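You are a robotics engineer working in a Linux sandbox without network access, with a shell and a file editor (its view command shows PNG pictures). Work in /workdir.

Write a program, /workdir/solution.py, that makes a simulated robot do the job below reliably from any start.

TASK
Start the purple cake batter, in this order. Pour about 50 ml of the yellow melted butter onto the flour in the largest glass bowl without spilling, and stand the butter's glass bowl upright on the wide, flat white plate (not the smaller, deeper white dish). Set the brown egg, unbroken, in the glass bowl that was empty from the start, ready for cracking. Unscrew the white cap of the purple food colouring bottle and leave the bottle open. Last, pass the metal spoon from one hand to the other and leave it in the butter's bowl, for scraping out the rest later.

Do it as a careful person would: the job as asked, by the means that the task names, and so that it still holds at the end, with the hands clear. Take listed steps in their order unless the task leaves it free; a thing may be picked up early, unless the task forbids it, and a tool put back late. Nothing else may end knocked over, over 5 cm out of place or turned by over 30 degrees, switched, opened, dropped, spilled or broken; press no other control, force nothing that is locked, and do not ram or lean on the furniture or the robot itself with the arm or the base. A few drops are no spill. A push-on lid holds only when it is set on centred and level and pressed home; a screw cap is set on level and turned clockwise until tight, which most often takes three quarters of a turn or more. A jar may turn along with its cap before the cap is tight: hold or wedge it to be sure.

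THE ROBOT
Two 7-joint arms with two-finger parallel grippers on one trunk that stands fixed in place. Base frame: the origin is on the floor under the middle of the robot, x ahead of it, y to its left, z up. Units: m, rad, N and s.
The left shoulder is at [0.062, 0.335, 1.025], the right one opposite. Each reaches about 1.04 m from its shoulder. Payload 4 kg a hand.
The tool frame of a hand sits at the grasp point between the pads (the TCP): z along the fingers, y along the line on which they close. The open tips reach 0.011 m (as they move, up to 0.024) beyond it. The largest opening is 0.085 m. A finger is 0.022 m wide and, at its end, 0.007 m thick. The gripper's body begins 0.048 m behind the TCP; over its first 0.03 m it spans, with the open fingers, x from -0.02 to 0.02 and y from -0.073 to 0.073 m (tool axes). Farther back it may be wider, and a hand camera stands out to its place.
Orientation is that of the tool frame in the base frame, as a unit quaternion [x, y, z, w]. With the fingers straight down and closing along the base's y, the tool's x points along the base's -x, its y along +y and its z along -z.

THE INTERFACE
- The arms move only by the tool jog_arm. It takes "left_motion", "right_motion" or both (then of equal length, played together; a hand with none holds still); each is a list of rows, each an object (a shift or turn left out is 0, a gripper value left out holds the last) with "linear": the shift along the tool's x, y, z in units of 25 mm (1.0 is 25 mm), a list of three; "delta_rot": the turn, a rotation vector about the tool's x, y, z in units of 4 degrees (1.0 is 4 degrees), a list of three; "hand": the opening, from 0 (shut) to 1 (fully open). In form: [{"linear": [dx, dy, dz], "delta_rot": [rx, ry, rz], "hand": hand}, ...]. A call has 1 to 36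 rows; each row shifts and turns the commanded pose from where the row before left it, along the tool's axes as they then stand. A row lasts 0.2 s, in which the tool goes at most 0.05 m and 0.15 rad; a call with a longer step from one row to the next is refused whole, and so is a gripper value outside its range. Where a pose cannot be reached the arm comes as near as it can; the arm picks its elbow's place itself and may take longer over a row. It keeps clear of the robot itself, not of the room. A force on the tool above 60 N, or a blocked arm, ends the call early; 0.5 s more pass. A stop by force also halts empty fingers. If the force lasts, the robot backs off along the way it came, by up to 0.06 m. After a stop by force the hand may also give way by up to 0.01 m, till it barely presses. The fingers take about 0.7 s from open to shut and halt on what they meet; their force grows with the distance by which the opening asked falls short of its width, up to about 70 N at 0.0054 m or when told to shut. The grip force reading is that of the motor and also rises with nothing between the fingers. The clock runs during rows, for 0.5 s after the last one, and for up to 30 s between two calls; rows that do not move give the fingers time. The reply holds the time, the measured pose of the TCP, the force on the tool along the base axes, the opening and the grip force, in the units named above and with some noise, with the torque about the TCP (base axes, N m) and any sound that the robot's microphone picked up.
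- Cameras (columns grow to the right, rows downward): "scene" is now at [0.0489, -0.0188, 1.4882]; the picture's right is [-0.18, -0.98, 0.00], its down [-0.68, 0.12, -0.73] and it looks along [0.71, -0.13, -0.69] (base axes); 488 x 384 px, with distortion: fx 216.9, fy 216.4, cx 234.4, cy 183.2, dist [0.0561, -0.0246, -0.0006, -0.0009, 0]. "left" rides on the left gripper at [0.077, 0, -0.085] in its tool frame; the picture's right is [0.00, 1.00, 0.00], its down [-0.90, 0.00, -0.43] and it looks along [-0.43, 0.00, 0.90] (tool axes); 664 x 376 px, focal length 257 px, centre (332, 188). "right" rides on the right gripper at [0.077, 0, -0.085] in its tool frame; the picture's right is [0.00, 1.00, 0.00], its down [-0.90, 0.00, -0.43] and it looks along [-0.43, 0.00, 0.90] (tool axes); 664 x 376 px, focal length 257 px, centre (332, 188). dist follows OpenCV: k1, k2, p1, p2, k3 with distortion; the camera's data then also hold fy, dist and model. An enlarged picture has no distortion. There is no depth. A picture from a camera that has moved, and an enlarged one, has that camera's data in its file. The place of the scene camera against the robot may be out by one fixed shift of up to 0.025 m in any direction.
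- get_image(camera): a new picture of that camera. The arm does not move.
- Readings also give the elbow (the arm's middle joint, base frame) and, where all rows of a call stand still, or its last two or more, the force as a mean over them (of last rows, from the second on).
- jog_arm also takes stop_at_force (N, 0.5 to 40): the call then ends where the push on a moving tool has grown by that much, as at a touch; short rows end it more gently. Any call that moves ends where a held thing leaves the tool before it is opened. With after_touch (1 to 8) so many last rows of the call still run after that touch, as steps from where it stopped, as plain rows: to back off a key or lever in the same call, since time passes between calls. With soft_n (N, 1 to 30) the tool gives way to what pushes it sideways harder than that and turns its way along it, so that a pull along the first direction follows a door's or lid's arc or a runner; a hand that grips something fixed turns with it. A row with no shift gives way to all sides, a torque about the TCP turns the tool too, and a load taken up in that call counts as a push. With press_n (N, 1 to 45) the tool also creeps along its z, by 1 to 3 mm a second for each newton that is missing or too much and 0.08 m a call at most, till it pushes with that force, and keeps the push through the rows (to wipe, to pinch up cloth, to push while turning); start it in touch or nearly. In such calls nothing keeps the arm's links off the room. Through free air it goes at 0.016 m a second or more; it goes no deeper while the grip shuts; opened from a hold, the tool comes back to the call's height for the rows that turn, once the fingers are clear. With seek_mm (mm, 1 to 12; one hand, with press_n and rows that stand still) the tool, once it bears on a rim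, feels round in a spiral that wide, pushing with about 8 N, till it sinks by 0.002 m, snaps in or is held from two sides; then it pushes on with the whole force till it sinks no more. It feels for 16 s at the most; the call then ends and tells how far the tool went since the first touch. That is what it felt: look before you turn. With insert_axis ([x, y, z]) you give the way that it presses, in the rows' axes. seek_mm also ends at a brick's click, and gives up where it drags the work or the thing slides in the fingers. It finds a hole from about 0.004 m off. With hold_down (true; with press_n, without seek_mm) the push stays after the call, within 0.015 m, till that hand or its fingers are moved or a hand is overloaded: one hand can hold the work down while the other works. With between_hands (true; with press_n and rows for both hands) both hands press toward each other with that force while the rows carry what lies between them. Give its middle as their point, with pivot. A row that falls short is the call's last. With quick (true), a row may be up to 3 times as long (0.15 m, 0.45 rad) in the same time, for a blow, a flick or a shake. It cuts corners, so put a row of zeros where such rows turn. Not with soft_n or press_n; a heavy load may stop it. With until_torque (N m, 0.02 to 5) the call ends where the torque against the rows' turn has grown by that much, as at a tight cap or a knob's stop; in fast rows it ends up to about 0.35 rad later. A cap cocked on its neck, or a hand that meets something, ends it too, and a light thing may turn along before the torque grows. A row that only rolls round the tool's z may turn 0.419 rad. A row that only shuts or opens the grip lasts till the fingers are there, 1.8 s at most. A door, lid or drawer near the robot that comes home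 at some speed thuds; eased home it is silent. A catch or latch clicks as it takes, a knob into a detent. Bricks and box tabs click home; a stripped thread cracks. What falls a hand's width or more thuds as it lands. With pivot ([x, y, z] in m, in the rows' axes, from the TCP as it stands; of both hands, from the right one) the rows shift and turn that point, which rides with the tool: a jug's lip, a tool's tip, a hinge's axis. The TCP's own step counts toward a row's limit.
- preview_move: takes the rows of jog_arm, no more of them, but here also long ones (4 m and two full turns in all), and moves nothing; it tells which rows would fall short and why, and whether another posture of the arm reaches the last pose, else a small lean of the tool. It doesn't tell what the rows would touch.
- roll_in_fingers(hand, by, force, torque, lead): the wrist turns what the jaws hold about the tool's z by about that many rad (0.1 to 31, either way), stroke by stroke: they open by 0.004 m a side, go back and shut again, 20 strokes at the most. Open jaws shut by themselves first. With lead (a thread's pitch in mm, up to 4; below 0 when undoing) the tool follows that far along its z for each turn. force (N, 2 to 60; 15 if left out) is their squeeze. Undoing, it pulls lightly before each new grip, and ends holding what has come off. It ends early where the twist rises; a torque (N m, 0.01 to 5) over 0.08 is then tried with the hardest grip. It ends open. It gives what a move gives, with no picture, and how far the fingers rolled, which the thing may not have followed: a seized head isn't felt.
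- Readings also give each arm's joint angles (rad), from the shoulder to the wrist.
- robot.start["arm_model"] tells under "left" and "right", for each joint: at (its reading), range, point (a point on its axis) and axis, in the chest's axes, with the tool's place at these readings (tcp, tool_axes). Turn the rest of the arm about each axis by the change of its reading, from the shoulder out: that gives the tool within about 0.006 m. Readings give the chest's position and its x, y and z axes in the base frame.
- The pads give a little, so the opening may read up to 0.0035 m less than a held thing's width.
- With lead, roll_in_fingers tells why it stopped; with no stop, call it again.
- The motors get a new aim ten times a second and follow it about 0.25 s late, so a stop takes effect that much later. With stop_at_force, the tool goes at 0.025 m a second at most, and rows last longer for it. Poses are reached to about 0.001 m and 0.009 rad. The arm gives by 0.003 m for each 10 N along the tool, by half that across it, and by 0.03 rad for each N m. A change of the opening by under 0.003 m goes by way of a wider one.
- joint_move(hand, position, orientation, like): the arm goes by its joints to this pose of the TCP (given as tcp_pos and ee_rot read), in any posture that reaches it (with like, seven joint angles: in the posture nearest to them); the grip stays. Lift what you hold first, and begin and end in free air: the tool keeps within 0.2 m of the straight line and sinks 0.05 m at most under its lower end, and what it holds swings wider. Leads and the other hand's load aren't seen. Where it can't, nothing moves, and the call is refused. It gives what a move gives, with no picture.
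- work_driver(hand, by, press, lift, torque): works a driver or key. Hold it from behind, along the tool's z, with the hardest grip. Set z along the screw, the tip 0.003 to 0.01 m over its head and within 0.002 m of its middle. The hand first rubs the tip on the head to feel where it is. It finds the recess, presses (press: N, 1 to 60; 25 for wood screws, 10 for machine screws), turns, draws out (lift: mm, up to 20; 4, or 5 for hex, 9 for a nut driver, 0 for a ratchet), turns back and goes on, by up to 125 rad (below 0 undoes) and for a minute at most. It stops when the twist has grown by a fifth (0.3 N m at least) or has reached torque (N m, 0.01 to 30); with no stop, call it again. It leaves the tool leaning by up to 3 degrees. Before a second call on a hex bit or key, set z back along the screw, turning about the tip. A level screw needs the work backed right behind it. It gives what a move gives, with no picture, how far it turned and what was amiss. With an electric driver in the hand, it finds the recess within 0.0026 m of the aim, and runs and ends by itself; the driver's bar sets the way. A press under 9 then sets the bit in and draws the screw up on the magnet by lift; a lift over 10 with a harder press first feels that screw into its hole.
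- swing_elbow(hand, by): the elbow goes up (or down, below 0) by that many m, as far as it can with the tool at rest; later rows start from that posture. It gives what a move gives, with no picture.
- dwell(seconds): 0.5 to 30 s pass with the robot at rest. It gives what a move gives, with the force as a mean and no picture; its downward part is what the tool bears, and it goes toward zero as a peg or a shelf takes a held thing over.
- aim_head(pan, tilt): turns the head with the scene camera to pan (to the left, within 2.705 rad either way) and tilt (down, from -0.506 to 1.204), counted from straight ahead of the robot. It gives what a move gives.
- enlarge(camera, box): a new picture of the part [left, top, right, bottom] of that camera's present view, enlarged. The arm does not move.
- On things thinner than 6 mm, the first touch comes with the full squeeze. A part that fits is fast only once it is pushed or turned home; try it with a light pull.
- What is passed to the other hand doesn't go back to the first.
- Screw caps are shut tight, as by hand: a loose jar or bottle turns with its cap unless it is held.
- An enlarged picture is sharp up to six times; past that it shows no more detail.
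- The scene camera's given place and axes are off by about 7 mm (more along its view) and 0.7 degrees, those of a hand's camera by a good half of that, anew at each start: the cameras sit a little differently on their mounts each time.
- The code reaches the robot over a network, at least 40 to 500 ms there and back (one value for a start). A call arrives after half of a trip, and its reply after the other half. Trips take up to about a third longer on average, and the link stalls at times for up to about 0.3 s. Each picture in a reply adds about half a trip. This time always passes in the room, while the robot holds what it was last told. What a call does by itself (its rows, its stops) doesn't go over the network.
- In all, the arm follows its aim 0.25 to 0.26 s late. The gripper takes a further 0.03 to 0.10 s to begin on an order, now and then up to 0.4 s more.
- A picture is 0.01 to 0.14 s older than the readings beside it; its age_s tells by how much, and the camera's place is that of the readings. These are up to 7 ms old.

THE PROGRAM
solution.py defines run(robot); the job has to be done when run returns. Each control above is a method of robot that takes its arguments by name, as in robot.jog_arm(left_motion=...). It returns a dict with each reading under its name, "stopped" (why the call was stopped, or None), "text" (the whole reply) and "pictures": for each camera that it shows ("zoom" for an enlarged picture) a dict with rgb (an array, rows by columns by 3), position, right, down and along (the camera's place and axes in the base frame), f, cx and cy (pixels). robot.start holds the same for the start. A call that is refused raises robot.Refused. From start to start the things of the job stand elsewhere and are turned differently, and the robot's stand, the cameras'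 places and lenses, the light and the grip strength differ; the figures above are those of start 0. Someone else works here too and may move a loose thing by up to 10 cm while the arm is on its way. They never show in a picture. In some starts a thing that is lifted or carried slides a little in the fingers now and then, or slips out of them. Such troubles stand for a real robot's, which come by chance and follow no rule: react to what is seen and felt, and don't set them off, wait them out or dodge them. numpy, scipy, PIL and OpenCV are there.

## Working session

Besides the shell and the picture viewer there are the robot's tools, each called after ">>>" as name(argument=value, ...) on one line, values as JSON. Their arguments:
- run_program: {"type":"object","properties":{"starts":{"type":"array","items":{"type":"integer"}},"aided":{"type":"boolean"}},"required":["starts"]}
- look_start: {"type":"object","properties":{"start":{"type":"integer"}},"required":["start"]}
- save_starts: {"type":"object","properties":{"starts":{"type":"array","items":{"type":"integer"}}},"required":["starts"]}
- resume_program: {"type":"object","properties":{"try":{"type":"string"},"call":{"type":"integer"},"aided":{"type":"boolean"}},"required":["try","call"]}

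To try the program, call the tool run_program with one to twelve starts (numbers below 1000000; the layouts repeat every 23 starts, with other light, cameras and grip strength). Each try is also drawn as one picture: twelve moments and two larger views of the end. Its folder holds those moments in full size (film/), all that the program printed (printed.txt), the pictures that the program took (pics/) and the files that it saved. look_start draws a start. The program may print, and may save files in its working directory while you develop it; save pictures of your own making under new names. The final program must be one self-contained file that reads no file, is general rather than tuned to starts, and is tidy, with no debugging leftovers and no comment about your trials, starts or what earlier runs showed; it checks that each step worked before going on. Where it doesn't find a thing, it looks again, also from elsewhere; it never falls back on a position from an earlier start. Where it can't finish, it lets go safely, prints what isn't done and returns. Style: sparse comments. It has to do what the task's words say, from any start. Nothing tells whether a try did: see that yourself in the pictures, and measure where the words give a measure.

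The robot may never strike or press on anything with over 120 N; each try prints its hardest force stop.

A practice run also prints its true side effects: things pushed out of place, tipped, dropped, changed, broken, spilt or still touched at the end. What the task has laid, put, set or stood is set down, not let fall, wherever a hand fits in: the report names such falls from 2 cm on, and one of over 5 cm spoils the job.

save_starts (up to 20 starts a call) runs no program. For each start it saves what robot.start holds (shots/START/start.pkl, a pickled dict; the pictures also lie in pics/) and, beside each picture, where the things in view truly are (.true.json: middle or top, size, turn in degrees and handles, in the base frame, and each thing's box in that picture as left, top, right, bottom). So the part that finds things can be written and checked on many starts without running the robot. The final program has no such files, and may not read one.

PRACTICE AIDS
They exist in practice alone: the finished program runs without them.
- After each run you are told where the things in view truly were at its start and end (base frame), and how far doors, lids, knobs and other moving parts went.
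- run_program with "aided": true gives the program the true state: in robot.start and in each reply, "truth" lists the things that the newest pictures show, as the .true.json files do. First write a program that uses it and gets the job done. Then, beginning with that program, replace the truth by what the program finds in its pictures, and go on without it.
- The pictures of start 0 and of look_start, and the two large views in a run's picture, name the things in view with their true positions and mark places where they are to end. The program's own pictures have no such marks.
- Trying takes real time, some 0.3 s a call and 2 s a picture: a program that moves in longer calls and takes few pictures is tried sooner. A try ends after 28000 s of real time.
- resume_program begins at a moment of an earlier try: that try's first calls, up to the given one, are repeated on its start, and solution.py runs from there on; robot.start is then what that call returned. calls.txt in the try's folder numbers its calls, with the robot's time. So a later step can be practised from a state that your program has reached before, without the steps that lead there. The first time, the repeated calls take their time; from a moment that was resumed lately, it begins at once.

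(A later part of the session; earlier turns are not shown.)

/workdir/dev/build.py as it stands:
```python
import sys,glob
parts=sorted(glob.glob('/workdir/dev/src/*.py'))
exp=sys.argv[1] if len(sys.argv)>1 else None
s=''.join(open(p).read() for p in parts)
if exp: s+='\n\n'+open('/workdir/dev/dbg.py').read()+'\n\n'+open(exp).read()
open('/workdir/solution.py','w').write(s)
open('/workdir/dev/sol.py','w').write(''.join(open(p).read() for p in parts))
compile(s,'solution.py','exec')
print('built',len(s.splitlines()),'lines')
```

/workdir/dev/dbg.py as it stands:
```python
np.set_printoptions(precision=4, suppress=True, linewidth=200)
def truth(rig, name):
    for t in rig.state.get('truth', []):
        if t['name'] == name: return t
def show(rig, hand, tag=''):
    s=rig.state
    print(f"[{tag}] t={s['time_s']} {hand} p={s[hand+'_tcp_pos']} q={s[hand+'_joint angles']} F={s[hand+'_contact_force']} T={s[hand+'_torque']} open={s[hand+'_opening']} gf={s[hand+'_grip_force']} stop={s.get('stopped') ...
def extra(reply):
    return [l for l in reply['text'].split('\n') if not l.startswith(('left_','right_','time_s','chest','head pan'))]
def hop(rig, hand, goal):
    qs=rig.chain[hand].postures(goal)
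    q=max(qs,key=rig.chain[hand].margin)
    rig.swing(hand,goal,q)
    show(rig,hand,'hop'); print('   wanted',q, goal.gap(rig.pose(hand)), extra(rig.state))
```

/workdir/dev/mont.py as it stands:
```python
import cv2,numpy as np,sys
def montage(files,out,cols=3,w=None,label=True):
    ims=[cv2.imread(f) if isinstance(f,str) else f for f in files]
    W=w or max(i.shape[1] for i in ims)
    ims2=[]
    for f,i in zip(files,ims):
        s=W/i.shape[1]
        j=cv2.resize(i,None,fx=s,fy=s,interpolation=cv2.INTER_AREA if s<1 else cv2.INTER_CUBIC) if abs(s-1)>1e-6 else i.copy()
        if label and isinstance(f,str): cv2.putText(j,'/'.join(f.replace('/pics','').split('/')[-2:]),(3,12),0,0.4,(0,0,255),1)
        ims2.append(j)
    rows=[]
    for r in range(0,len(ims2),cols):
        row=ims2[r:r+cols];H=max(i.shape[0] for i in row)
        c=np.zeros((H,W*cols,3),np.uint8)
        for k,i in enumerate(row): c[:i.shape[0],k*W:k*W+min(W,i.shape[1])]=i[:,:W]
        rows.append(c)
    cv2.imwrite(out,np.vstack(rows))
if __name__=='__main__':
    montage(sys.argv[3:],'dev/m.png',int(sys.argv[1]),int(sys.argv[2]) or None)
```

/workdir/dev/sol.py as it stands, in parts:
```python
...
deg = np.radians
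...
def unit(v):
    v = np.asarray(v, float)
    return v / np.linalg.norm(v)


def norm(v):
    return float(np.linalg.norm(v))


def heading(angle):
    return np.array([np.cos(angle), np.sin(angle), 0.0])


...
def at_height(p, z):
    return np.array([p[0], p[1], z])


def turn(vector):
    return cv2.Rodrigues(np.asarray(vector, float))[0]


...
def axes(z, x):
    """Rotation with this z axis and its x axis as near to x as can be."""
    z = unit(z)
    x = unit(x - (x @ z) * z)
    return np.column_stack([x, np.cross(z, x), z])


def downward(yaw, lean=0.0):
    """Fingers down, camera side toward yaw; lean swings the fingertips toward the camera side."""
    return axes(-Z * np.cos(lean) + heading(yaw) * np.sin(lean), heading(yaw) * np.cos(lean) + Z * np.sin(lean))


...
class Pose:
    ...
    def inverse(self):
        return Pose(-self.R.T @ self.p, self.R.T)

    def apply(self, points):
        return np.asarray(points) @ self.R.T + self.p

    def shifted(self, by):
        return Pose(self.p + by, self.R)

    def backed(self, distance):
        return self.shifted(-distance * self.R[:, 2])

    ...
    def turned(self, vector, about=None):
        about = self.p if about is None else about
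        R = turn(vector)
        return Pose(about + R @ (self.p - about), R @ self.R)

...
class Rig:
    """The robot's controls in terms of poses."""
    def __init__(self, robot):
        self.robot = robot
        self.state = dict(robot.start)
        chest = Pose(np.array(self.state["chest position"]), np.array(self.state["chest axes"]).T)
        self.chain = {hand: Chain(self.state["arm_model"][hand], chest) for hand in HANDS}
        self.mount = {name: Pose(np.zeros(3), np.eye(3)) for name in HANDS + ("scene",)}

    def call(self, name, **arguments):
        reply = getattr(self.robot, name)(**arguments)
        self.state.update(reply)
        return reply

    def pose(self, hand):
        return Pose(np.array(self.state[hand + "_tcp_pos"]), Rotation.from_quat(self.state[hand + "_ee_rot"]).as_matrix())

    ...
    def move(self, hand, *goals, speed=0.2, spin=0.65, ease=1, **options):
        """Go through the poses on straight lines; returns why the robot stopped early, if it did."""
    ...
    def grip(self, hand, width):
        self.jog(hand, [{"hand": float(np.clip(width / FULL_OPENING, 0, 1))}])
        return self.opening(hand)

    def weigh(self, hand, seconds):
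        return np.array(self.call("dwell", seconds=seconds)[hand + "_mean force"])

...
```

```bash
cd /workdir; R=$(ls -d runs/* | tail -1); cat $R/printed.txt; python3 dev/mont.py 3 664 $(ls $R/pics/*.png | tail -n +4)
```

```text
[hop] t=7.8 left p=[0.4498, 0.3504, 1.1999] q=[-0.073, -0.098, 0.009, 1.536, -0.035, 1.307, 0.089] F=[0.2, -0.7, 0.1] T=[-0.01, 0.0, 0.0] open=0.0853 gf=0.1 stop=None
   wanted [-0.0635 -0.0996  0.0132  1.5381 -0.0293  1.304   0.0788] (0.0004582575694956062, 0.004654146465387129) []
[hop] t=15.8 right p=[0.4498, -0.3498, 1.1997] q=[-0.068, -0.101, 0.009, 1.541, -0.031, 1.3, 0.084] F=[-0.1, 0.9, 0.8] T=[-0.03, -0.01, 0.01] open=0.0853 gf=0.0 stop=None
   wanted [-0.0732 -0.0989  0.005   1.5378 -0.031   1.3041  0.0803] (0.0004123105625617476, 0.004788804502204992) []
[hop] t=23.0 right p=[0.5498, -0.3747, 1.0998] q=[-0.194, 0.052, 0.044, 2.499, 0.344, -0.73, -0.197] F=[-0.6, 0.5, 0.5] T=[-0.01, 0.02, 0.05] open=0.0853 gf=0.0 stop=None
   wanted [-0.2341  0.0563  0.0031  2.5014  0.3426 -0.7383 -0.1936] (0.0004123105625618149, 0.004121526704475298) []
None
[] t=25.0 right p=[0.5508, -0.3759, 1.0824] q=[-0.794, 0.185, -0.625, 2.529, 0.19, -0.843, 0.021] F=[-0.3, 0.6, 0.2] T=[0.0, -0.01, 0.02] open=0.0853 gf=0.1 stop=None
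None
[] t=29.4 right p=[0.3994, -0.1499, 1.1491] q=[-1.082, 0.721, -1.068, 2.054, 2.1, -1.208, -0.829] F=[1.0, 0.6, -0.2] T=[0.03, 0.02, 0.0] open=0.0853 gf=0.0 stop=None
[] t=32.2 left p=[0.4018, 0.1993, 1.0998] q=[0.159, 0.138, -0.239, 1.541, 0.035, 1.468, -0.408] F=[0.0, 0.4, -0.6] T=[0.02, -0.02, 0.02] open=0.0853 gf=0.0 stop=None
[1.0, 0.003, 0.0, -0.001]
[] t=35.0 left p=[0.3996, 0.1996, 1.0998] q=[0.159, 0.133, -0.241, 1.546, 0.033, 1.468, -0.4] F=[0.1, -0.5, 0.5] T=[-0.01, -0.01, 0.01] open=0.0243 gf=0.0 stop=None
[1.0, -0.001, 0.0, -0.001]
[] t=40.5 left p=[0.3995, 0.1999, 1.0993] q=[0.038, 0.138, -0.377, 1.548, 0.049, 1.463, 1.15] F=[0.4, 0.3, 0.5] T=[-0.02, 0.03, 0.06] open=0.0854 gf=0.0 stop=None
[0.708, -0.706, 0.002, 0.001]
[] t=43.3 left p=[0.3997, 0.2002, 1.1004] q=[0.038, 0.138, -0.377, 1.545, 0.049, 1.466, 1.152] F=[-0.2, -0.2, 1.0] T=[0.01, 0.0, 0.02] open=0.0239 gf=0.0 stop=None
[0.708, -0.706, 0.002, 0.001]
[0.06] t=45.1 left p=[0.3997, 0.2002, 1.1004] q=[0.038, 0.138, -0.377, 1.545, 0.049, 1.466, 1.15] F=[0.3, 0.0, 0.3] T=[0.02, 0.02, 0.03] open=0.0608 gf=0.0 stop=None
[0.04] t=46.4 left p=[0.3998, 0.2002, 1.1004] q=[0.038, 0.138, -0.377, 1.545, 0.049, 1.466, 1.152] F=[0.6, 0.3, -1.1] T=[-0.02, 0.03, 0.02] open=0.0397 gf=0.1 stop=None
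[0.02] t=47.5 left p=[0.3997, 0.2002, 1.1004] q=[0.038, 0.138, -0.377, 1.545, 0.049, 1.466, 1.15] F=[0.2, 0.7, 0.2] T=[0.0, 0.0, 0.0] open=0.0195 gf=0.0 stop=None
[0.01] t=48.5 left p=[0.3998, 0.2002, 1.1004] q=[0.038, 0.138, -0.377, 1.545, 0.049, 1.466, 1.15] F=[0.1, 0.6, 0.4] T=[0.03, 0.03, 0.0] open=0.0093 gf=0.0 stop=None
[0.0] t=49.6 left p=[0.3997, 0.2002, 1.1004] q=[0.038, 0.138, -0.377, 1.545, 0.049, 1.466, 1.152] F=[0.3, 0.4, 0.4] T=[0.01, 0.01, 0.01] open=0.0 gf=56.1 stop=None
[zero] t=50.7 left p=[0.3998, 0.2002, 1.1004] q=[0.038, 0.138, -0.377, 1.545, 0.049, 1.466, 1.15] F=[0.0, -0.3, 0.8] T=[0.02, 0.01, 0.03] open=0.0 gf=56.1 stop=None
[zero] t=51.6 left p=[0.3997, 0.2002, 1.1004] q=[0.038, 0.138, -0.377, 1.545, 0.049, 1.466, 1.15] F=[0.1, 0.5, 1.0] T=[-0.01, -0.04, 0.0] open=0.0 gf=55.5 stop=None
[zero] t=52.5 left p=[0.3997, 0.2002, 1.1004] q=[0.038, 0.138, -0.377, 1.545, 0.049, 1.466, 1.15] F=[-0.2, 0.5, 0.8] T=[0.03, -0.02, -0.01] open=0.0 gf=56.3 stop=None
[zero] t=53.3 left p=[0.3997, 0.2002, 1.1004] q=[0.038, 0.138, -0.377, 1.545, 0.049, 1.466, 1.152] F=[0.3, 0.0, -0.2] T=[0.03, -0.01, 0.03] open=0.0 gf=55.7 stop=None
[zero] t=54.2 left p=[0.3998, 0.2002, 1.1004] q=[0.038, 0.138, -0.377, 1.545, 0.049, 1.466, 1.152] F=[-0.3, -0.4, 0.4] T=[-0.02, 0.01, 0.01] open=0.0 gf=56.0 stop=None
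[zero] t=55.1 left p=[0.3998, 0.2002, 1.1004] q=[0.038, 0.138, -0.377, 1.545, 0.049, 1.466, 1.152] F=[0.5, -0.2, -1.4] T=[-0.01, 0.01, 0.02] open=0.0 gf=56.3 stop=None
[zero] t=56.0 left p=[0.3998, 0.2002, 1.1004] q=[0.038, 0.138, -0.377, 1.545, 0.049, 1.466, 1.15] F=[0.5, 0.6, -0.6] T=[-0.02, 0.01, -0.02] open=0.0 gf=55.7 stop=None
[zero] t=56.8 left p=[0.3997, 0.2002, 1.1004] q=[0.038, 0.138, -0.377, 1.545, 0.049, 1.466, 1.15] F=[1.0, -0.7, 0.1] T=[0.01, -0.06, 0.01] open=0.0 gf=56.3 stop=None
1 [-0.11, -0.03, -0.09] [-0.05, -0.32, 0.11]
1 [-0.07, -0.11, 0.1] [0.05, 0.04, -0.23]
1 [-0.09, -0.16, -0.07] [-0.11, -0.16, 0.13]
1 [0.12, -0.19, -0.17] [-0.09, 0.0, -0.06]
1 [0.06, -0.14, -0.25] [0.17, -0.08, 0.14]
3 [0.0, -0.01, 0.22] [0.05, 0.03, -0.11]
3 [-0.06, -0.06, 0.02] [0.07, -0.09, 0.06]
3 [-0.05, 0.03, -0.08] [0.0, 0.17, -0.02]
3 [0.11, 0.0, -0.22] [0.01, -0.04, -0.12]
3 [0.18, -0.05, 0.08] [0.01, 0.13, -0.02]
10 [0.01, 0.01, -0.05] [-0.05, -0.03, -0.02]
10 [-0.03, -0.02, 0.05] [-0.01, 0.0, 0.02]
10 [-0.01, -0.01, 0.06] [0.0, 0.02, -0.09]
10 [-0.05, -0.06, 0.04] [-0.09, 0.02, -0.09]
```

View /workdir/dev/m.png

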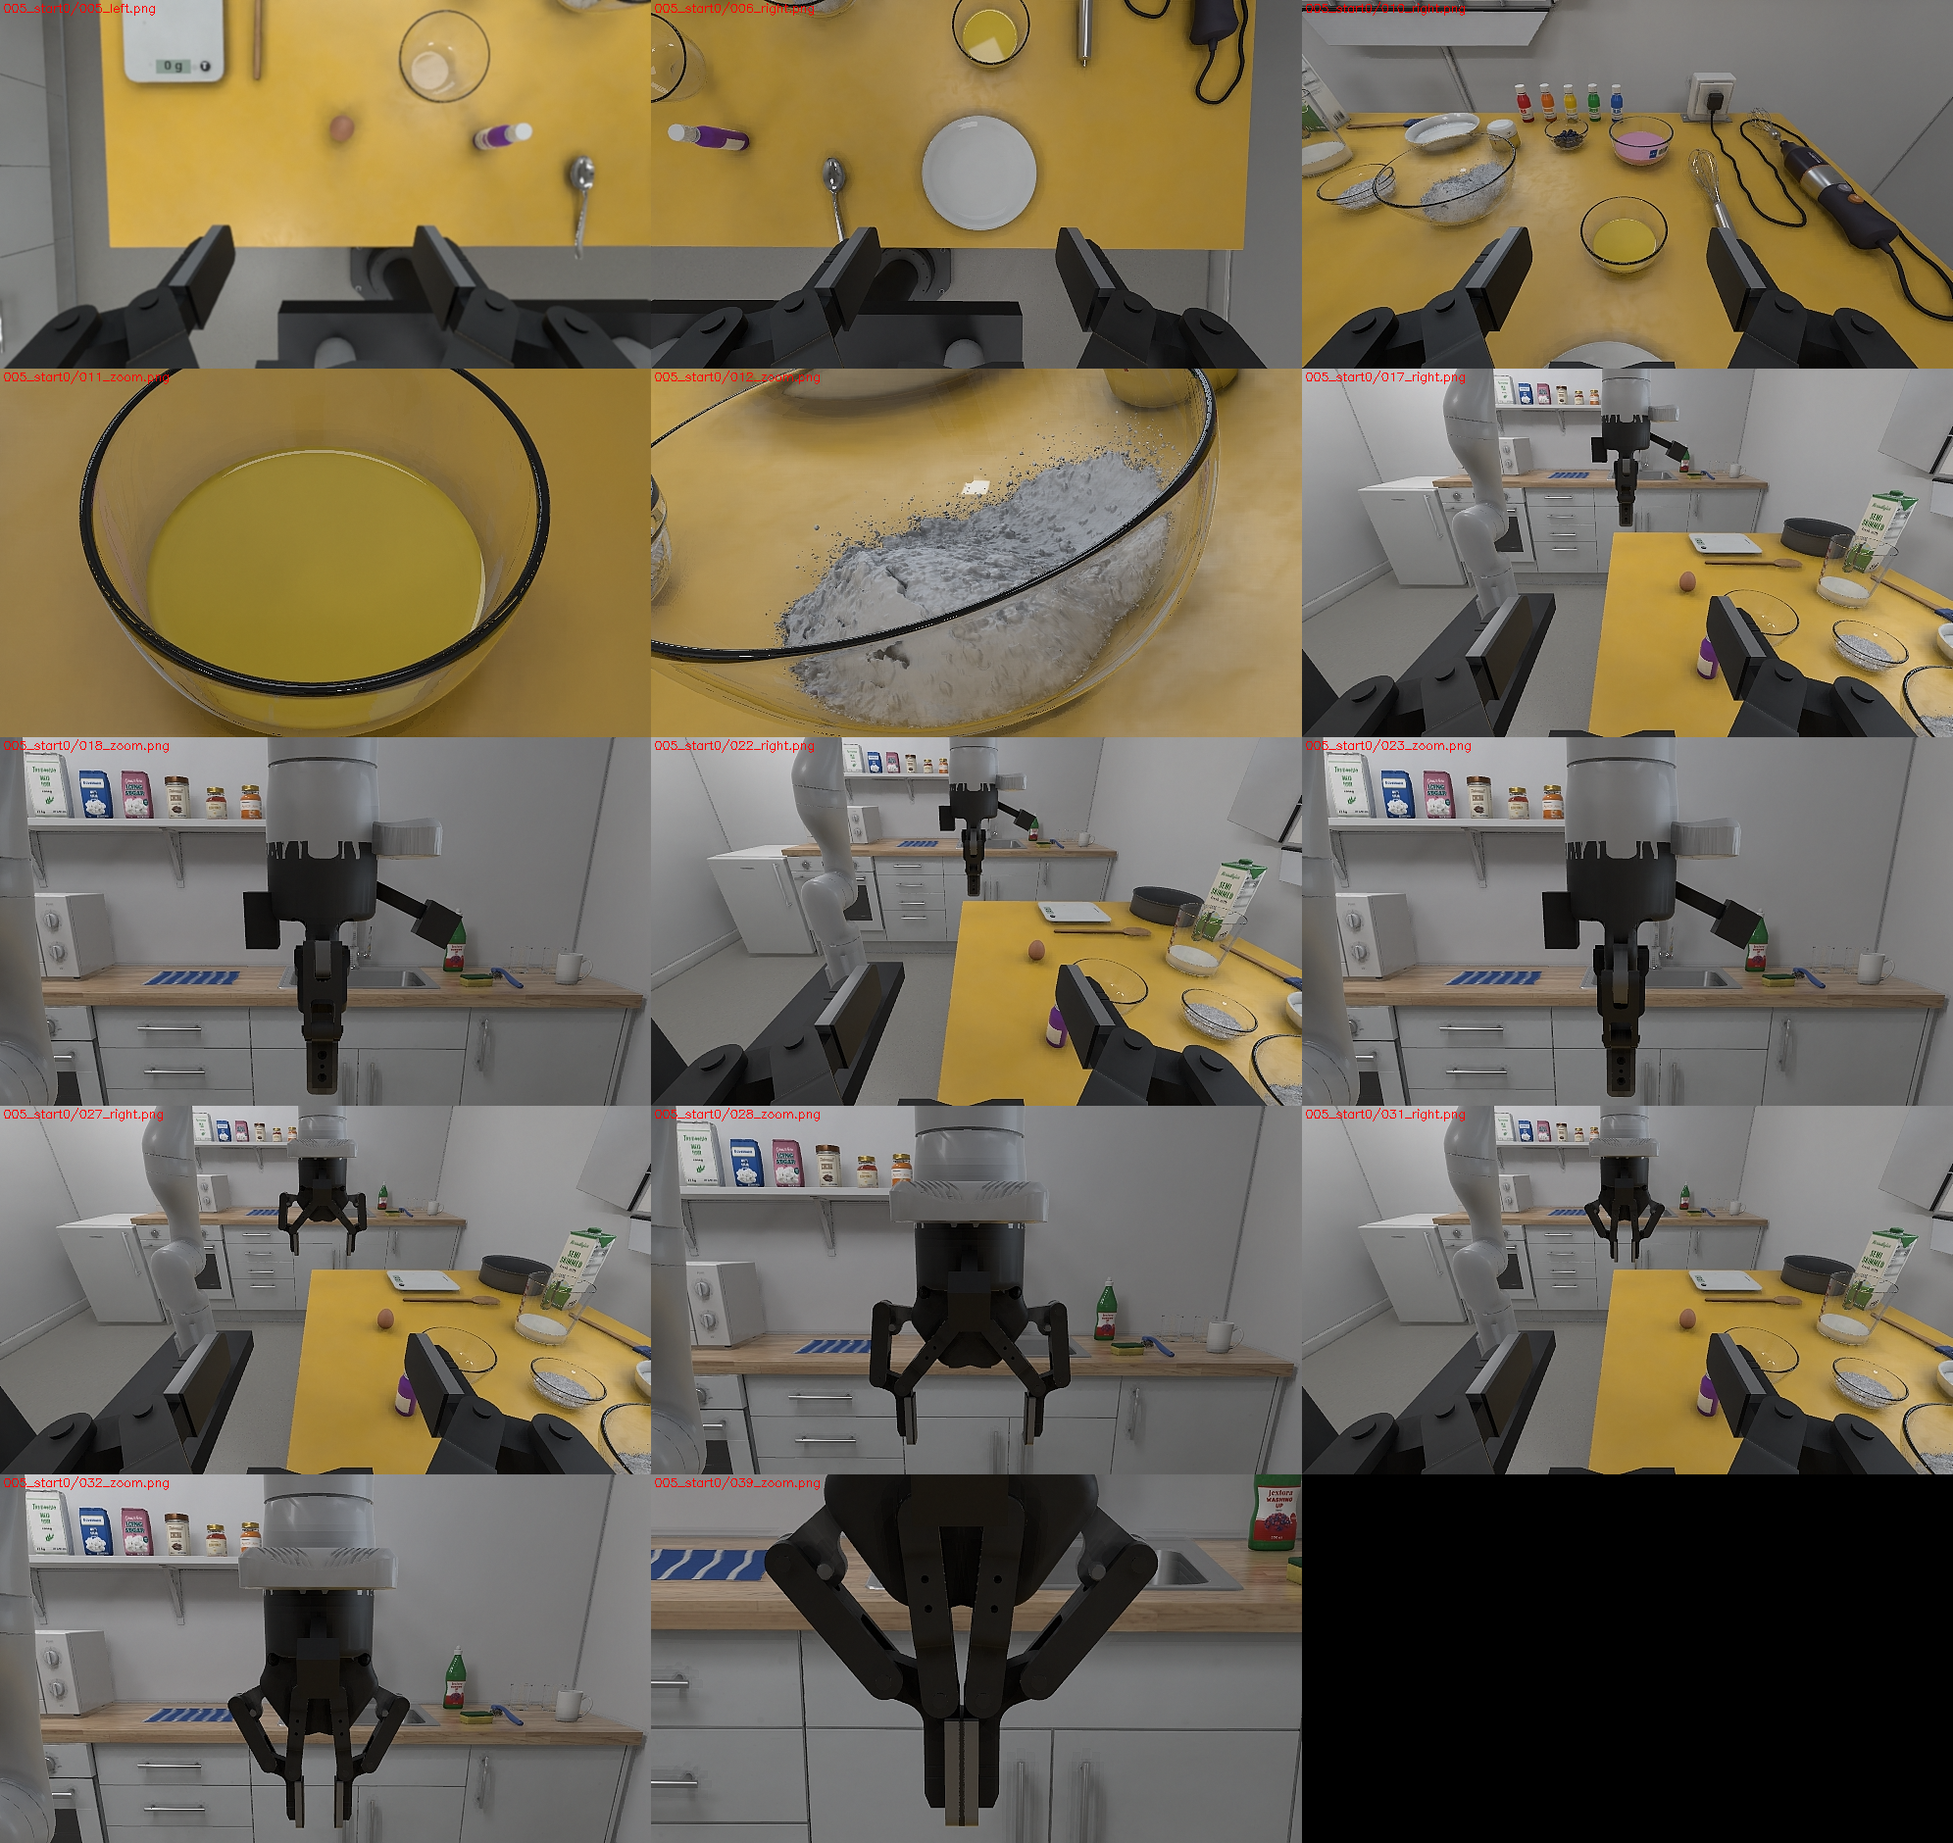

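```bash
cd /workdir/dev; cat > t2.py <<'E'
from sol import *
import json
R='../runs/005_start0/pics/'
def rect(n,pose,ax,rng):
    im=cv2.imread(R+n+'.png'); j=json.load(open(R+n+'.json'))
    s=2500
    a,z=np.meshgrid(np.arange(rng[0],rng[1],1/s),np.arange(-0.23,0.035,1/s))
    P=pose.apply(a[...,None]*ax+z[...,None]*Z)-j['position']
    d=P@j['along'];u=j['cx']+j['f']*(P@j['right'])/d;v=j['cy']+j['f']*(P@j['down'])/d
    o=cv2.remap(im,u.astype('f'),v.astype('f'),cv2.INTER_CUBIC)
    o=(255*(o/255.)**0.6).astype('uint8')
    for g in range(-24,13,2):
        x=int((g/100-rng[0])*s); y=int((g/100+0.23)*s)
        cv2.line(o,(x,0),(x,999),(0,160,0),1);cv2.line(o,(0,y),(999,y),(0,160,0),1)
        cv2.putText(o,str(g),(x+1,10),0,0.4,(0,0,255));cv2.putText(o,str(g),(0,y-1),0,0.4,(0,0,255))
    return o
p=np.array([0.3997,0.2,1.1])
cv2.imwrite('m.png',np.hstack([rect('023_zoom',Pose(p,downward(0)),X,(-0.07,0.11)),rect('028_zoom',Pose(p,downward(-1.57)),Y,(-0.085,0.085)),rect('032_zoom',Pose(p,downward(-1.57)),Y,(-0.085,0.085)),rect('039_zoom',Pose(p,downward(-1.57)),Y,(-0.085,0.085))]))
E
python3 t2.py
```

```text
(no output)
```

View /workdir/dev/m.png

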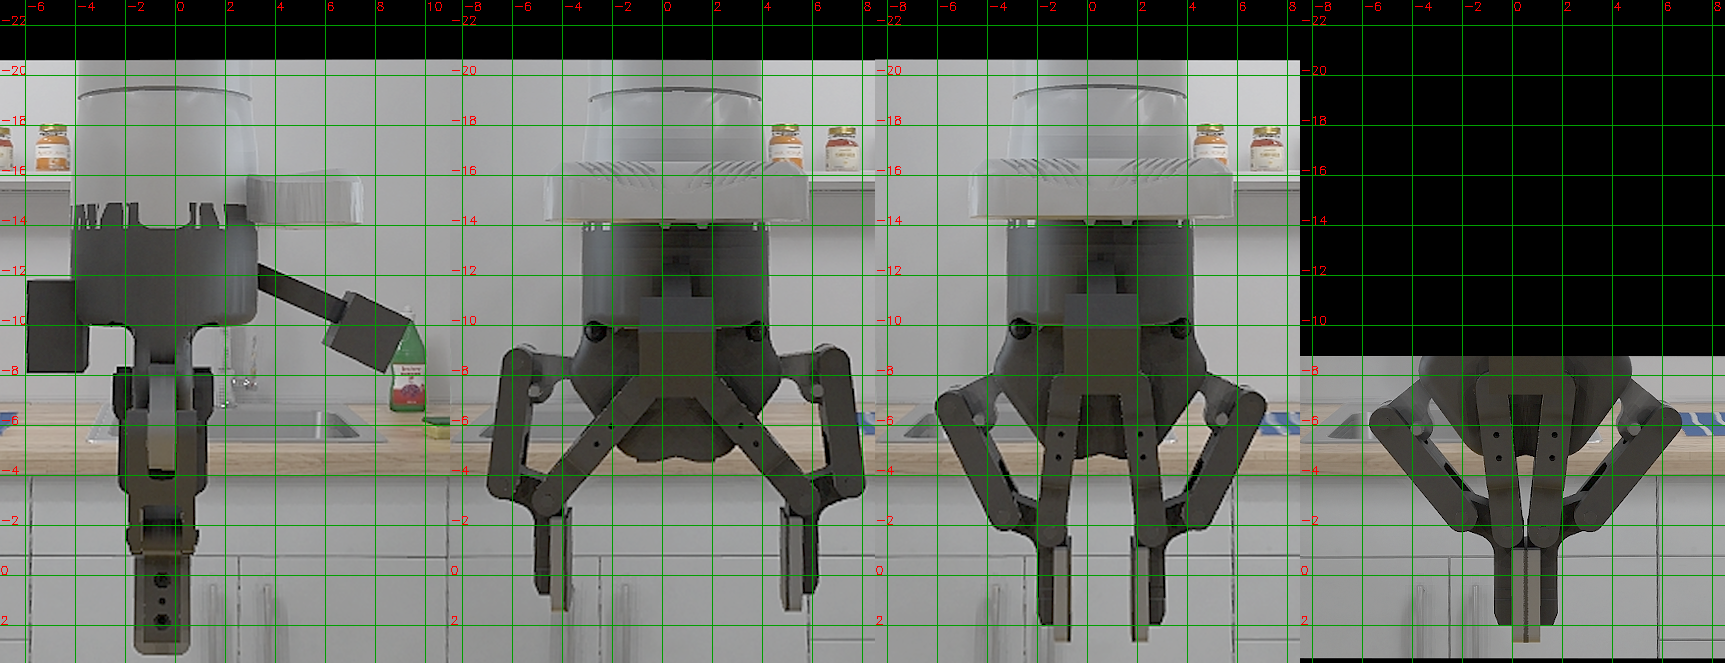

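```bash
cd /workdir/dev; cat > src/c_view.py <<'E'


# ---------------------------------------------------------------- pictures

class View:
    """A picture with its camera; mount is the camera's measured offset from its given place."""

    def __init__(self, picture, mount=None):
        self.rgb = np.asarray(picture["rgb"], np.float32)
        self.given = Pose(np.array(picture["position"]), axes(picture["along"], np.array(picture["right"])))
        self.mount = mount or Pose(np.zeros(3), np.eye(3))
        self.focal = np.array([picture["f"], picture.get("fy", picture["f"])])
        self.centre = np.array([picture["cx"], picture["cy"]]) - 0.5
        self.dist = np.array(picture.get("dist", np.zeros(5)))
        self.size = np.array(self.rgb.shape[1::-1])

    @property
    def camera(self):
        return self.given @ self.mount

    def project(self, points):
        local = self.camera.inverse().apply(points)
        depth = np.maximum(local[..., 2], 1e-3)
        x, y = np.clip(local[..., 0] / depth, -2, 2), np.clip(local[..., 1] / depth, -2, 2)
        k1, k2, p1, p2, k3 = self.dist
        rr = np.minimum(x * x + y * y, 3.0)
        gain = 1 + rr * (k1 + rr * (k2 + rr * k3))
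        bent = [x * gain + 2 * p1 * x * y + p2 * (rr + 2 * x * x), y * gain + p1 * (rr + 2 * y * y) + 2 * p2 * x * y]
        return np.stack(bent, -1) * self.focal + self.centre

    def rays(self, pixels):
        flat = (np.reshape(pixels, (-1, 1, 2)) - self.centre) / self.focal
        flat = cv2.undistortPoints(flat, np.eye(3), self.dist).reshape(-1, 2)
        rays = np.column_stack([flat, np.ones(len(flat))]) @ self.camera.R.T
        return rays / np.linalg.norm(rays, axis=1, keepdims=True)

    def on_plane(self, pixels, point, normal=Z):
        rays, eye = self.rays(pixels), self.camera.p
        return eye + rays * (((point - eye) @ normal) / (rays @ normal))[:, None]

    def inside(self, pixels, border=1):
        return np.all((pixels >= border) & (pixels <= self.size - 1 - border), axis=-1)

    def pixel_size(self, point):
        return float((point - self.camera.p) @ self.camera.R[:, 2] / self.focal[0])

    @staticmethod
    def read(image, pixels):
        pixels = pixels.astype(np.float32)
        return cv2.remap(image, pixels[..., 0], pixels[..., 1], cv2.INTER_LINEAR, borderMode=cv2.BORDER_REPLICATE)


def circle(centre, radius, normal=Z, count=120):
    frame = axes(normal, X if abs(unit(normal)[0]) < 0.9 else Y)
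    angles = np.arange(count) * 2 * np.pi / count
    return centre + radius * (np.outer(np.cos(angles), frame[:, 0]) + np.outer(np.sin(angles), frame[:, 1]))


def outward(outline):
    """Unit normals of a closed outline in the picture."""
    along = np.roll(outline, -1, 0) - np.roll(outline, 1, 0)
    normals = np.column_stack([along[:, 1], -along[:, 0]])
    normals /= np.linalg.norm(normals, axis=1, keepdims=True) + 1e-9
    return normals * np.sign(np.sum(normals * (outline - outline.mean(0))))


def peaks(response, offsets):
    """Place and height of each row's highest value, between samples."""
    rows = np.arange(len(response))
    k = np.clip(np.argmax(response, 1), 1, response.shape[1] - 2)
    a, b, c = response[rows, k - 1], response[rows, k], response[rows, k + 1]
    shift = np.clip(0.5 * (a - c) / np.minimum(a - 2 * b + c, -1e-9), -1, 1)
    return offsets[k] + shift * (offsets[1] - offsets[0]), np.where((b >= a) & (b >= c), b, 0)


def rim_points(view, centre, radius, normal, reach):
    """Pixels on the dark line of a glass rim, within reach (m) of the given circle."""
    scale = view.pixel_size(centre)
    outline = view.project(circle(centre, radius, normal))
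    normals = outward(outline)
    width = max(0.0013 / scale, 0.9)
    pad, step = 5 * width, width / 3
    offsets = np.arange(-reach / scale - pad, reach / scale + pad, step)
    profile = view.read(view.rgb[..., 0], outline[:, None] + offsets[:, None] * normals[:, None])
    profile = ndimage.gaussian_filter1d(profile, 2.2, axis=1)
    sides = np.minimum(np.roll(profile, 8, 1), np.roll(profile, -8, 1))
    depth = (0.5 * (np.roll(profile, 8, 1) + np.roll(profile, -8, 1)) - profile) / (sides + 25)
    depth = np.where(sides > profile, depth, 0)
    found, strength = peaks(depth[:, 12:-12], offsets[12:-12])
    pixels = outline + found[:, None] * normals
    return pixels[(strength > 0.07) & view.inside(pixels, 3)]


def circle_misses(view, pixels, centre, radius, normal=Z):
    """How far, in m, the rays through these pixels pass by a circle."""
    normal = unit(normal)
    spokes = view.on_plane(pixels, centre, normal) - centre
    lengths = np.linalg.norm(spokes, axis=1)
    across = np.cross(view.rays(pixels), np.cross(normal, spokes))
    across /= np.linalg.norm(across, axis=1, keepdims=True)
    return (lengths - radius) * np.abs(np.sum(across * spokes, 1)) / lengths
E
python3 build.py; cat > vis.py <<'E'
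from sol import *
import json,glob,os
from mont import montage
np.set_printoptions(precision=4, suppress=True, linewidth=200)
def pic(path):
    path=path.replace('.png','')
    j=json.load(open(path+'.json')); j['rgb']=cv2.imread(path+'.png')[...,::-1].copy(); return j
def load(path,mount=None): return View(pic(path),mount)
def canvas(v,s=1): return cv2.resize(np.ascontiguousarray(v.rgb[...,::-1]).astype('uint8'),None,fx=s,fy=s,interpolation=cv2.INTER_CUBIC)
def dots(im,px,c=(0,0,255),s=1,r=1):
    for u in np.reshape(px,(-1,2)):
        if np.all(np.isfinite(u)) and np.abs(u).max()<1e4: cv2.circle(im,tuple(int(round(a)) for a in ((u+0.5)*s-0.5)),r,c,-1)
    return im
E
cat > t3.py <<'E'
from vis import *
ims=[]
for f in ['../runs/005_start0/pics/011_zoom','../runs/003_start0/pics/012_zoom','../runs/003_start0/pics/004_zoom']:
    v=load(f); c=np.array([0.72,-0.375,0.9055]); r=0.0595
    for reach in (0.03,0.01,0.004):
        px=rim_points(v,c,r,Z,reach)
        s=least_squares(lambda x:circle_misses(v,px,x,r),c,loss='cauchy',f_scale=reach/10); c=s.x
    print(c,len(px),np.median(np.abs(s.fun)))
    sc=900/v.size[0]; im=canvas(v,sc); dots(im,px,s=sc)
    for (rr,dz),col in zip([(0.0585,-0.01),(0.055,-0.02),(0.050,-0.03),(0.043,-0.04),(0.032,-0.05)],[(255,0,0),(0,255,0),(255,0,255),(255,255,0),(255,255,255)]):
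        dots(im,v.project(circle(c+dz*Z,rr,count=90)),col,sc,1)
    ims.append(im)
montage(ims[:2],'m.png',2)
E
python3 t3.py
```

```text
built 364 lines
[ 0.721  -0.3713  0.9043] 91 8.74883894646471e-05
[ 0.717  -0.3828  0.9138] 120 0.00014085978707601186
[ 0.7199 -0.3797  0.9051] 120 0.00019327585225647275
```

View /workdir/dev/m.png

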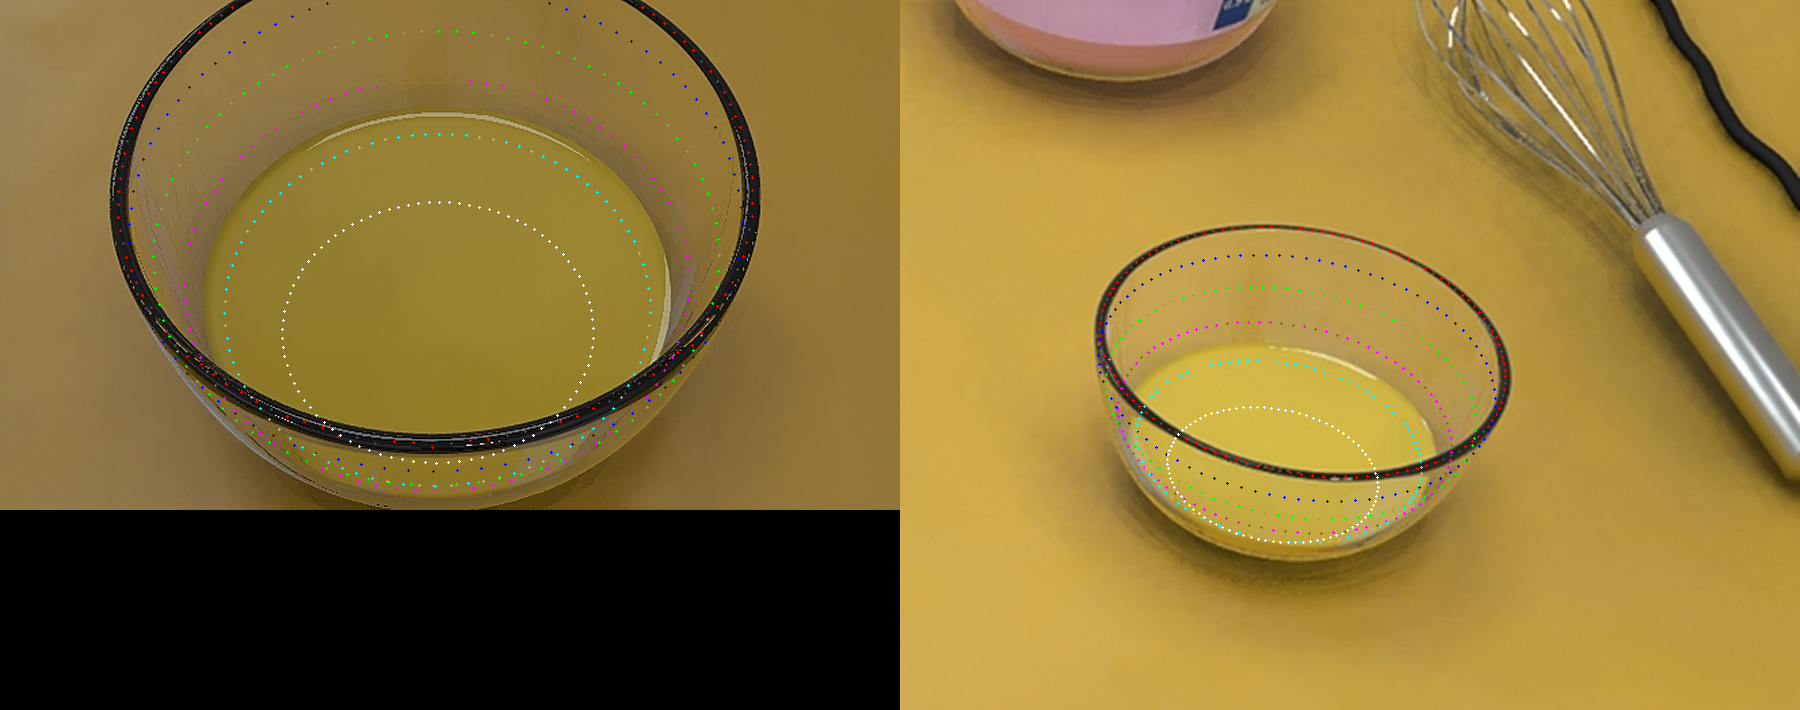

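```bash
cd /workdir; cat >> dev/dbg.py <<'E'
def snap(rig,cam): return View(rig.call('get_image',camera=cam)['pictures'][cam],rig.mount[cam])
def zoom_at(rig,cam,view,p,half):
    u,v=view.project(np.array(p)); W,H=view.size; r=half/view.pixel_size(np.array(p))
    return View(rig.call('enlarge',camera=cam,box=[int(max(0,u-r*W/H)),int(max(0,v-r)),int(min(W,u+r*W/H)),int(min(H,v+r))])['pictures']['zoom'],rig.mount[cam])
def tr(rig,*names):
    for t in rig.state.get('truth',[]):
        if t['name'] in names: print('    truth',{k:v for k,v in t.items() if k!='size'})
E
cat > dev/e2.py <<'E'
def run(robot):
    rig=Rig(robot); h='right'
    T={t['name']:np.array(t['centre']) for t in robot.start['truth']}
    B=at_height(T['glass butter bowl'],0.9055); L=T['large glass mixing bowl']
    hop(rig,'left',Pose(np.array([0.45,0.4,1.2]),downward(0,0.4)))
    yaw=0.1; er=heading(yaw-np.pi/2); s=deg(14)
    R=turn(heading(yaw)*s)@downward(yaw,deg(15))
    print(R)
    G=Pose(B+0.0595*er+0.002*Z,R)
    hop(rig,h,G.shifted(0.2*Z))
    rig.grip(h,0.035)
    rig.move(h,G.backed(0.06)); v=snap(rig,h)
    print('tare',rig.weigh(h,10))
    print(rig.move(h,G,speed=0.06)); show(rig,h,'at')
    rig.grip(h,0); show(rig,h,'shut'); v=snap(rig,h); tr(rig,'glass butter bowl')
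    rig.move(h,G.shifted(0.13*Z),speed=0.1,ease=3); show(rig,h,'lifted')
    print('full',rig.weigh(h,20)); v=snap(rig,h); tr(rig,'glass butter bowl')
    sv=snap(rig,'scene'); zoom_at(rig,'scene',sv,B+0.11*Z,0.07)
    lipT=G.inverse().apply(B-0.0595*heading(yaw)); 
    up=G.shifted(0.13*Z); lip=up.apply(lipT)
    target=at_height(L,1.01)-0.02*heading(yaw)
    level=up.shifted(target-lip); ax=-heading(yaw+np.pi/2)
    rig.move(h,level.turned(ax*deg(20),target),speed=0.1,ease=3); show(rig,h,'over')
    for a in (35,45,50,55,60,65,70,75,80):
        drop=-Z*0.035*min(1,(a-20)/35)
        rig.move(h,level.turned(ax*deg(a),target).shifted(drop),spin=0.15); 
        zoom_at(rig,'scene',sv,target,0.13); tr(rig,'glass butter bowl')
        print(a,rig.weigh(h,15),extra(rig.state)); show(rig,h,a); snap(rig,h)
E
python3 dev/build.py dev/e2.py
```

```text
built 417 lines
```

>>> run_program(starts=[0], aided=true)

```text
start 0: the program ran to its end; ended at 222 s after 51 calls; force stops 0; side effects: butter bowl tipped; butter bowl is still touched; picture: runs/006_start0/film.png
truly, at the start (base frame, m): glass butter bowl middle [0.72, -0.375, 0.878], turned -65.0 degrees; large glass mixing bowl middle [0.823, -0.092, 0.895], turned 104.0 degrees; side plate middle [0.488, -0.359, 0.86], turned -71.0 degrees; egg middle [0.562, 0.322, 0.878], turned -130.0 degrees; spare glass bowl middle [0.664, 0.166, 0.88], turned 97.0 degrees; food colouring bottle middle [0.543, 0.071, 0.898], turned -150.0 degrees; spoon middle [0.42, -0.106, 0.859], turned 4.0 degrees; bottle cap middle [0.543, 0.071, 0.941], turned -150.0 degrees
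truly, at the end (base frame, m): glass butter bowl middle [0.84, -0.092, 1.032], turned -81.0 degrees; large glass mixing bowl middle [0.823, -0.092, 0.895], turned 104.0 degrees; side plate middle [0.488, -0.359, 0.86], turned -71.0 degrees; egg middle [0.562, 0.322, 0.878], turned -130.0 degrees; spare glass bowl middle [0.664, 0.166, 0.88], turned 97.0 degrees; food colouring bottle middle [0.543, 0.071, 0.898], turned -150.0 degrees; spoon middle [0.42, -0.106, 0.859], turned 4.0 degrees; glass berry bowl middle [1.035, -0.235, 0.872], turned -90.0 degrees; glass sugar bowl middle [0.836, 0.103, 0.872], turned -90.0 degrees; glass yoghurt bowl middle [0.985, -0.41, 0.882], turned -55.0 degrees; bottle cap middle [1.165, -0.095, 0.941], turned -98.0 degrees; bottle cap middle [1.171, -0.159, 0.941], turned -89.0 degrees; bottle cap middle [0.543, 0.071, 0.941], turned -150.0 degrees; bottle cap middle [1.165, -0.223, 0.941], turned -80.0 degrees; food colouring bottle middle [1.165, -0.095, 0.898], turned -98.0 degrees; egg dish middle [1.065, 0.08, 0.867], turned -90.0 degrees
truly, parts that move: kitchen scale tare button slides from 0 (shut) to 2 (open) mm: -0 at the start, -0 to -0 on the way, -0 at the end; kitchen timer dial turns from 0 (shut) to 355 (open) degrees: 0 at the start, 0 to 0 on the way, 0 at the end
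37, 1.083]}
45 [-0.03 -0.01 -2.32] []
[45] t=98.0 right p=[0.8496, -0.15, 1.0285] q=[-0.077, 0.757, -0.407, 1.403, -0.323, -0.03, 0.435] F=[-0.5, 0.2, -2.8] T=[-0.13, 0.03, 0.01] open=0.0047 gf=66.5 stop=None
    truth {'name': 'glass butter bowl', 'centre': [0.864, -0.09, 1.01], 'yaw': -74.0, 'tilt': 50, 'foot_top_z': [0.934, 1.086]}
50 [-0.04  0.02 -2.17] []
[50] t=115.7 right p=[0.8456, -0.1496, 1.0264] q=[-0.154, 0.792, -0.539, 1.491, -0.25, -0.213, 0.459] F=[0.9, -0.8, -1.8] T=[-0.1, 0.05, -0.01] open=0.0047 gf=67.2 stop=None
    truth {'name': 'glass butter bowl', 'centre': [0.861, -0.09, 1.011], 'yaw': -75.0, 'tilt': 56, 'foot_top_z': [0.933, 1.089]}
55 [-0.04  0.01 -2.05] []
[55] t=133.3 right p=[0.8414, -0.15, 1.0251] q=[-0.236, 0.852, -0.672, 1.567, -0.164, -0.394, 0.503] F=[0.4, 1.3, -2.6] T=[-0.11, 0.04, 0.0] open=0.0047 gf=67.2 stop=None
    truth {'name': 'glass butter bowl', 'centre': [0.857, -0.09, 1.016], 'yaw': -76.0, 'tilt': 60, 'foot_top_z': [0.937, 1.095]}
60 [ 0.02  0.08 -1.94] []
[60] t=151.0 right p=[0.8363, -0.1503, 1.0277] q=[-0.269, 0.888, -0.726, 1.625, -0.077, -0.534, 0.487] F=[0.2, 0.2, -2.1] T=[-0.14, 0.05, 0.03] open=0.0047 gf=67.5 stop=None
    truth {'name': 'glass butter bowl', 'centre': [0.855, -0.09, 1.021], 'yaw': -78.0, 'tilt': 66, 'foot_top_z': [0.941, 1.101]}
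65 [ 0.06 -0.02 -1.96] []
[65] t=168.6 right p=[0.833, -0.1511, 1.0299] q=[-0.283, 0.935, -0.75, 1.674, 0.01, -0.689, 0.478] F=[0.3, 0.0, -1.9] T=[-0.1, 0.03, -0.03] open=0.0047 gf=67.0 stop=None
    truth {'name': 'glass butter bowl', 'centre': [0.849, -0.09, 1.024], 'yaw': -79.0, 'tilt': 70, 'foot_top_z': [0.944, 1.104]}
70 [-0.01 -0.04 -1.86] []
[70] t=186.3 right p=[0.8274, -0.1509, 1.0309] q=[-0.298, 0.979, -0.764, 1.71, 0.103, -0.813, 0.469] F=[-0.6, -0.3, -2.1] T=[-0.13, 0.03, 0.01] open=0.0047 gf=66.9 stop=None
    truth {'name': 'glass butter bowl', 'centre': [0.845, -0.091, 1.029], 'yaw': -80.0, 'tilt': 75, 'foot_top_z': [0.95, 1.109]}
75 [-0.03  0.04 -1.9 ] []
[75] t=204.1 right p=[0.8222, -0.1518, 1.0335] q=[-0.298, 1.026, -0.763, 1.738, 0.175, -0.949, 0.471] F=[-0.2, 0.1, -1.9] T=[-0.16, 0.07, 0.0] open=0.0047 gf=67.2 stop=None
    truth {'name': 'glass butter bowl', 'centre': [0.84, -0.092, 1.032], 'yaw': -81.0, 'tilt': 80, 'foot_top_z': [0.954, 1.111]}
80 [ 0.   -0.06 -1.77] []
[80] t=222.0 right p=[0.8177, -0.1526, 1.0337] q=[-0.3, 1.08, -0.754, 1.749, 0.267, -1.068, 0.473] F=[-0.6, 0.5, -1.3] T=[-0.12, 0.02, 0.01] open=0.0047 gf=67.4 stop=None
```

```bash
cd /workdir; R=$(ls -d runs/* | tail -1); head -30 $R/printed.txt; python3 dev/mont.py 5 400 $(ls $R/pics/*.png | tail -n +4)
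```

```text
[hop] t=7.3 left p=[0.4501, 0.3995, 1.1997] q=[-0.223, -0.08, 0.028, 1.522, -0.096, 1.312, 0.26] F=[0.2, -0.7, 0.1] T=[-0.01, 0.0, 0.0] open=0.0853 gf=0.1 stop=None
   wanted [-0.2459 -0.0802  0.0116  1.5212 -0.1014  1.3136  0.2641] (0.0005916079783099434, 0.0031074721457723005) []
[[ 0.9674  0.0969  0.2342]
 [ 0.0341 -0.9654  0.2583]
 [ 0.2511 -0.2419 -0.9372]]
[hop] t=14.7 right p=[0.7256, -0.4347, 1.1074] q=[-0.295, 0.883, 0.044, 0.342, -0.361, 1.754, 0.291] F=[-0.1, 0.9, 0.8] T=[-0.03, -0.01, 0.01] open=0.0853 gf=0.0 stop=None
   wanted [-0.303   0.8817  0.0007  0.349  -0.3279  1.7461  0.2864] (0.0006106715662901048, 0.0036780198927830543) []
tare [-0.01  0.02  0.  ]
None
[at] t=30.6 right p=[0.7268, -0.4339, 0.9072] q=[-0.314, 0.878, -0.028, 1.005, -0.335, 1.127, 0.492] F=[-1.1, 0.1, 0.1] T=[0.03, -0.01, -0.03] open=0.0348 gf=0.1 stop=None
[shut] t=32.1 right p=[0.7271, -0.4343, 0.9073] q=[-0.311, 0.88, -0.024, 1.0, -0.33, 1.131, 0.489] F=[-0.9, -0.3, -0.1] T=[0.04, -0.01, 0.05] open=0.0047 gf=67.4 stop=None
    truth {'name': 'glass butter bowl', 'centre': [0.725, -0.376, 0.878], 'yaw': -69.0, 'tilt': 0, 'foot_top_z': [0.85, 0.907]}
[lifted] t=35.0 right p=[0.7248, -0.434, 1.0375] q=[-0.309, 0.813, -0.016, 0.716, -0.314, 1.461, 0.379] F=[0.5, 0.5, -2.9] T=[-0.1, -0.02, 0.02] open=0.0047 gf=66.5 stop=None
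full [ 0.04 -0.02 -2.55]
    truth {'name': 'glass butter bowl', 'centre': [0.723, -0.376, 1.009], 'yaw': -69.0, 'tilt': 0, 'foot_top_z': [0.98, 1.038]}
[over] t=61.1 right p=[0.8645, -0.1488, 1.033] q=[0.145, 0.902, 0.014, 0.691, -0.276, 0.939, 0.061] F=[0.4, 0.0, -2.8] T=[-0.13, -0.01, 0.01] open=0.0047 gf=67.3 stop=None
    truth {'name': 'glass butter bowl', 'centre': [0.869, -0.088, 1.01], 'yaw': -72.0, 'tilt': 35, 'foot_top_z': [0.943, 1.077]}
35 [ 0.04 -0.02 -2.6 ] []
[35] t=79.7 right p=[0.8559, -0.1469, 1.0312] q=[0.077, 0.75, -0.143, 1.189, -0.34, 0.342, 0.281] F=[0.2, 0.6, -2.6] T=[-0.15, 0.04, -0.01] open=0.0047 gf=67.5 stop=None
    truth {'name': 'glass butter bowl', 'centre': [0.866, -0.09, 1.01], 'yaw': -73.0, 'tilt': 45, 'foot_top_z': [0.937, 1.083]}
45 [-0.03 -0.01 -2.32] []
[45] t=98.0 right p=[0.8496, -0.15, 1.0285] q=[-0.077, 0.757, -0.407, 1.403, -0.323, -0.03, 0.435] F=[-0.5, 0.2, -2.8] T=[-0.13, 0.03, 0.01] open=0.0047 gf=66.5 stop=None
    truth {'name': 'glass butter bowl', 'centre': [0.864, -0.09, 1.01], 'yaw': -74.0, 'tilt': 50, 'foot_top_z': [0.934, 1.086]}
50 [-0.04  0.02 -2.17] []
[50] t=115.7 right p=[0.8456, -0.1496, 1.0264] q=[-0.154, 0.792, -0.539, 1.491, -0.25, -0.213, 0.459] F=[0.9, -0.8, -1.8] T=[-0.1, 0.05, -0.01] open=0.0047 gf=67.2 stop=None
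    truth {'name': 'glass butter bowl', 'centre': [0.861, -0.09, 1.011], 'yaw': -75.0, 'tilt': 56, 'foot_top_z': [0.933, 1.089]}
55 [-0.04  0.01 -2.05] []
[55] t=133.3 right p=[0.8414, -0.15, 1.0251] q=[-0.236, 0.852, -0.672, 1.567, -0.164, -0.394, 0.503] F=[0.4, 1.3, -2.6] T=[-0.11, 0.04, 0.0] open=0.0047 gf=67.2 stop=None
    truth {'name': 'glass butter bowl', 'centre': [0.857, -0.09, 1.016], 'yaw': -76.0, 'tilt': 60, 'foot_top_z': [0.937, 1.095]}
60 [ 0.02  0.08 -1.94] []
```

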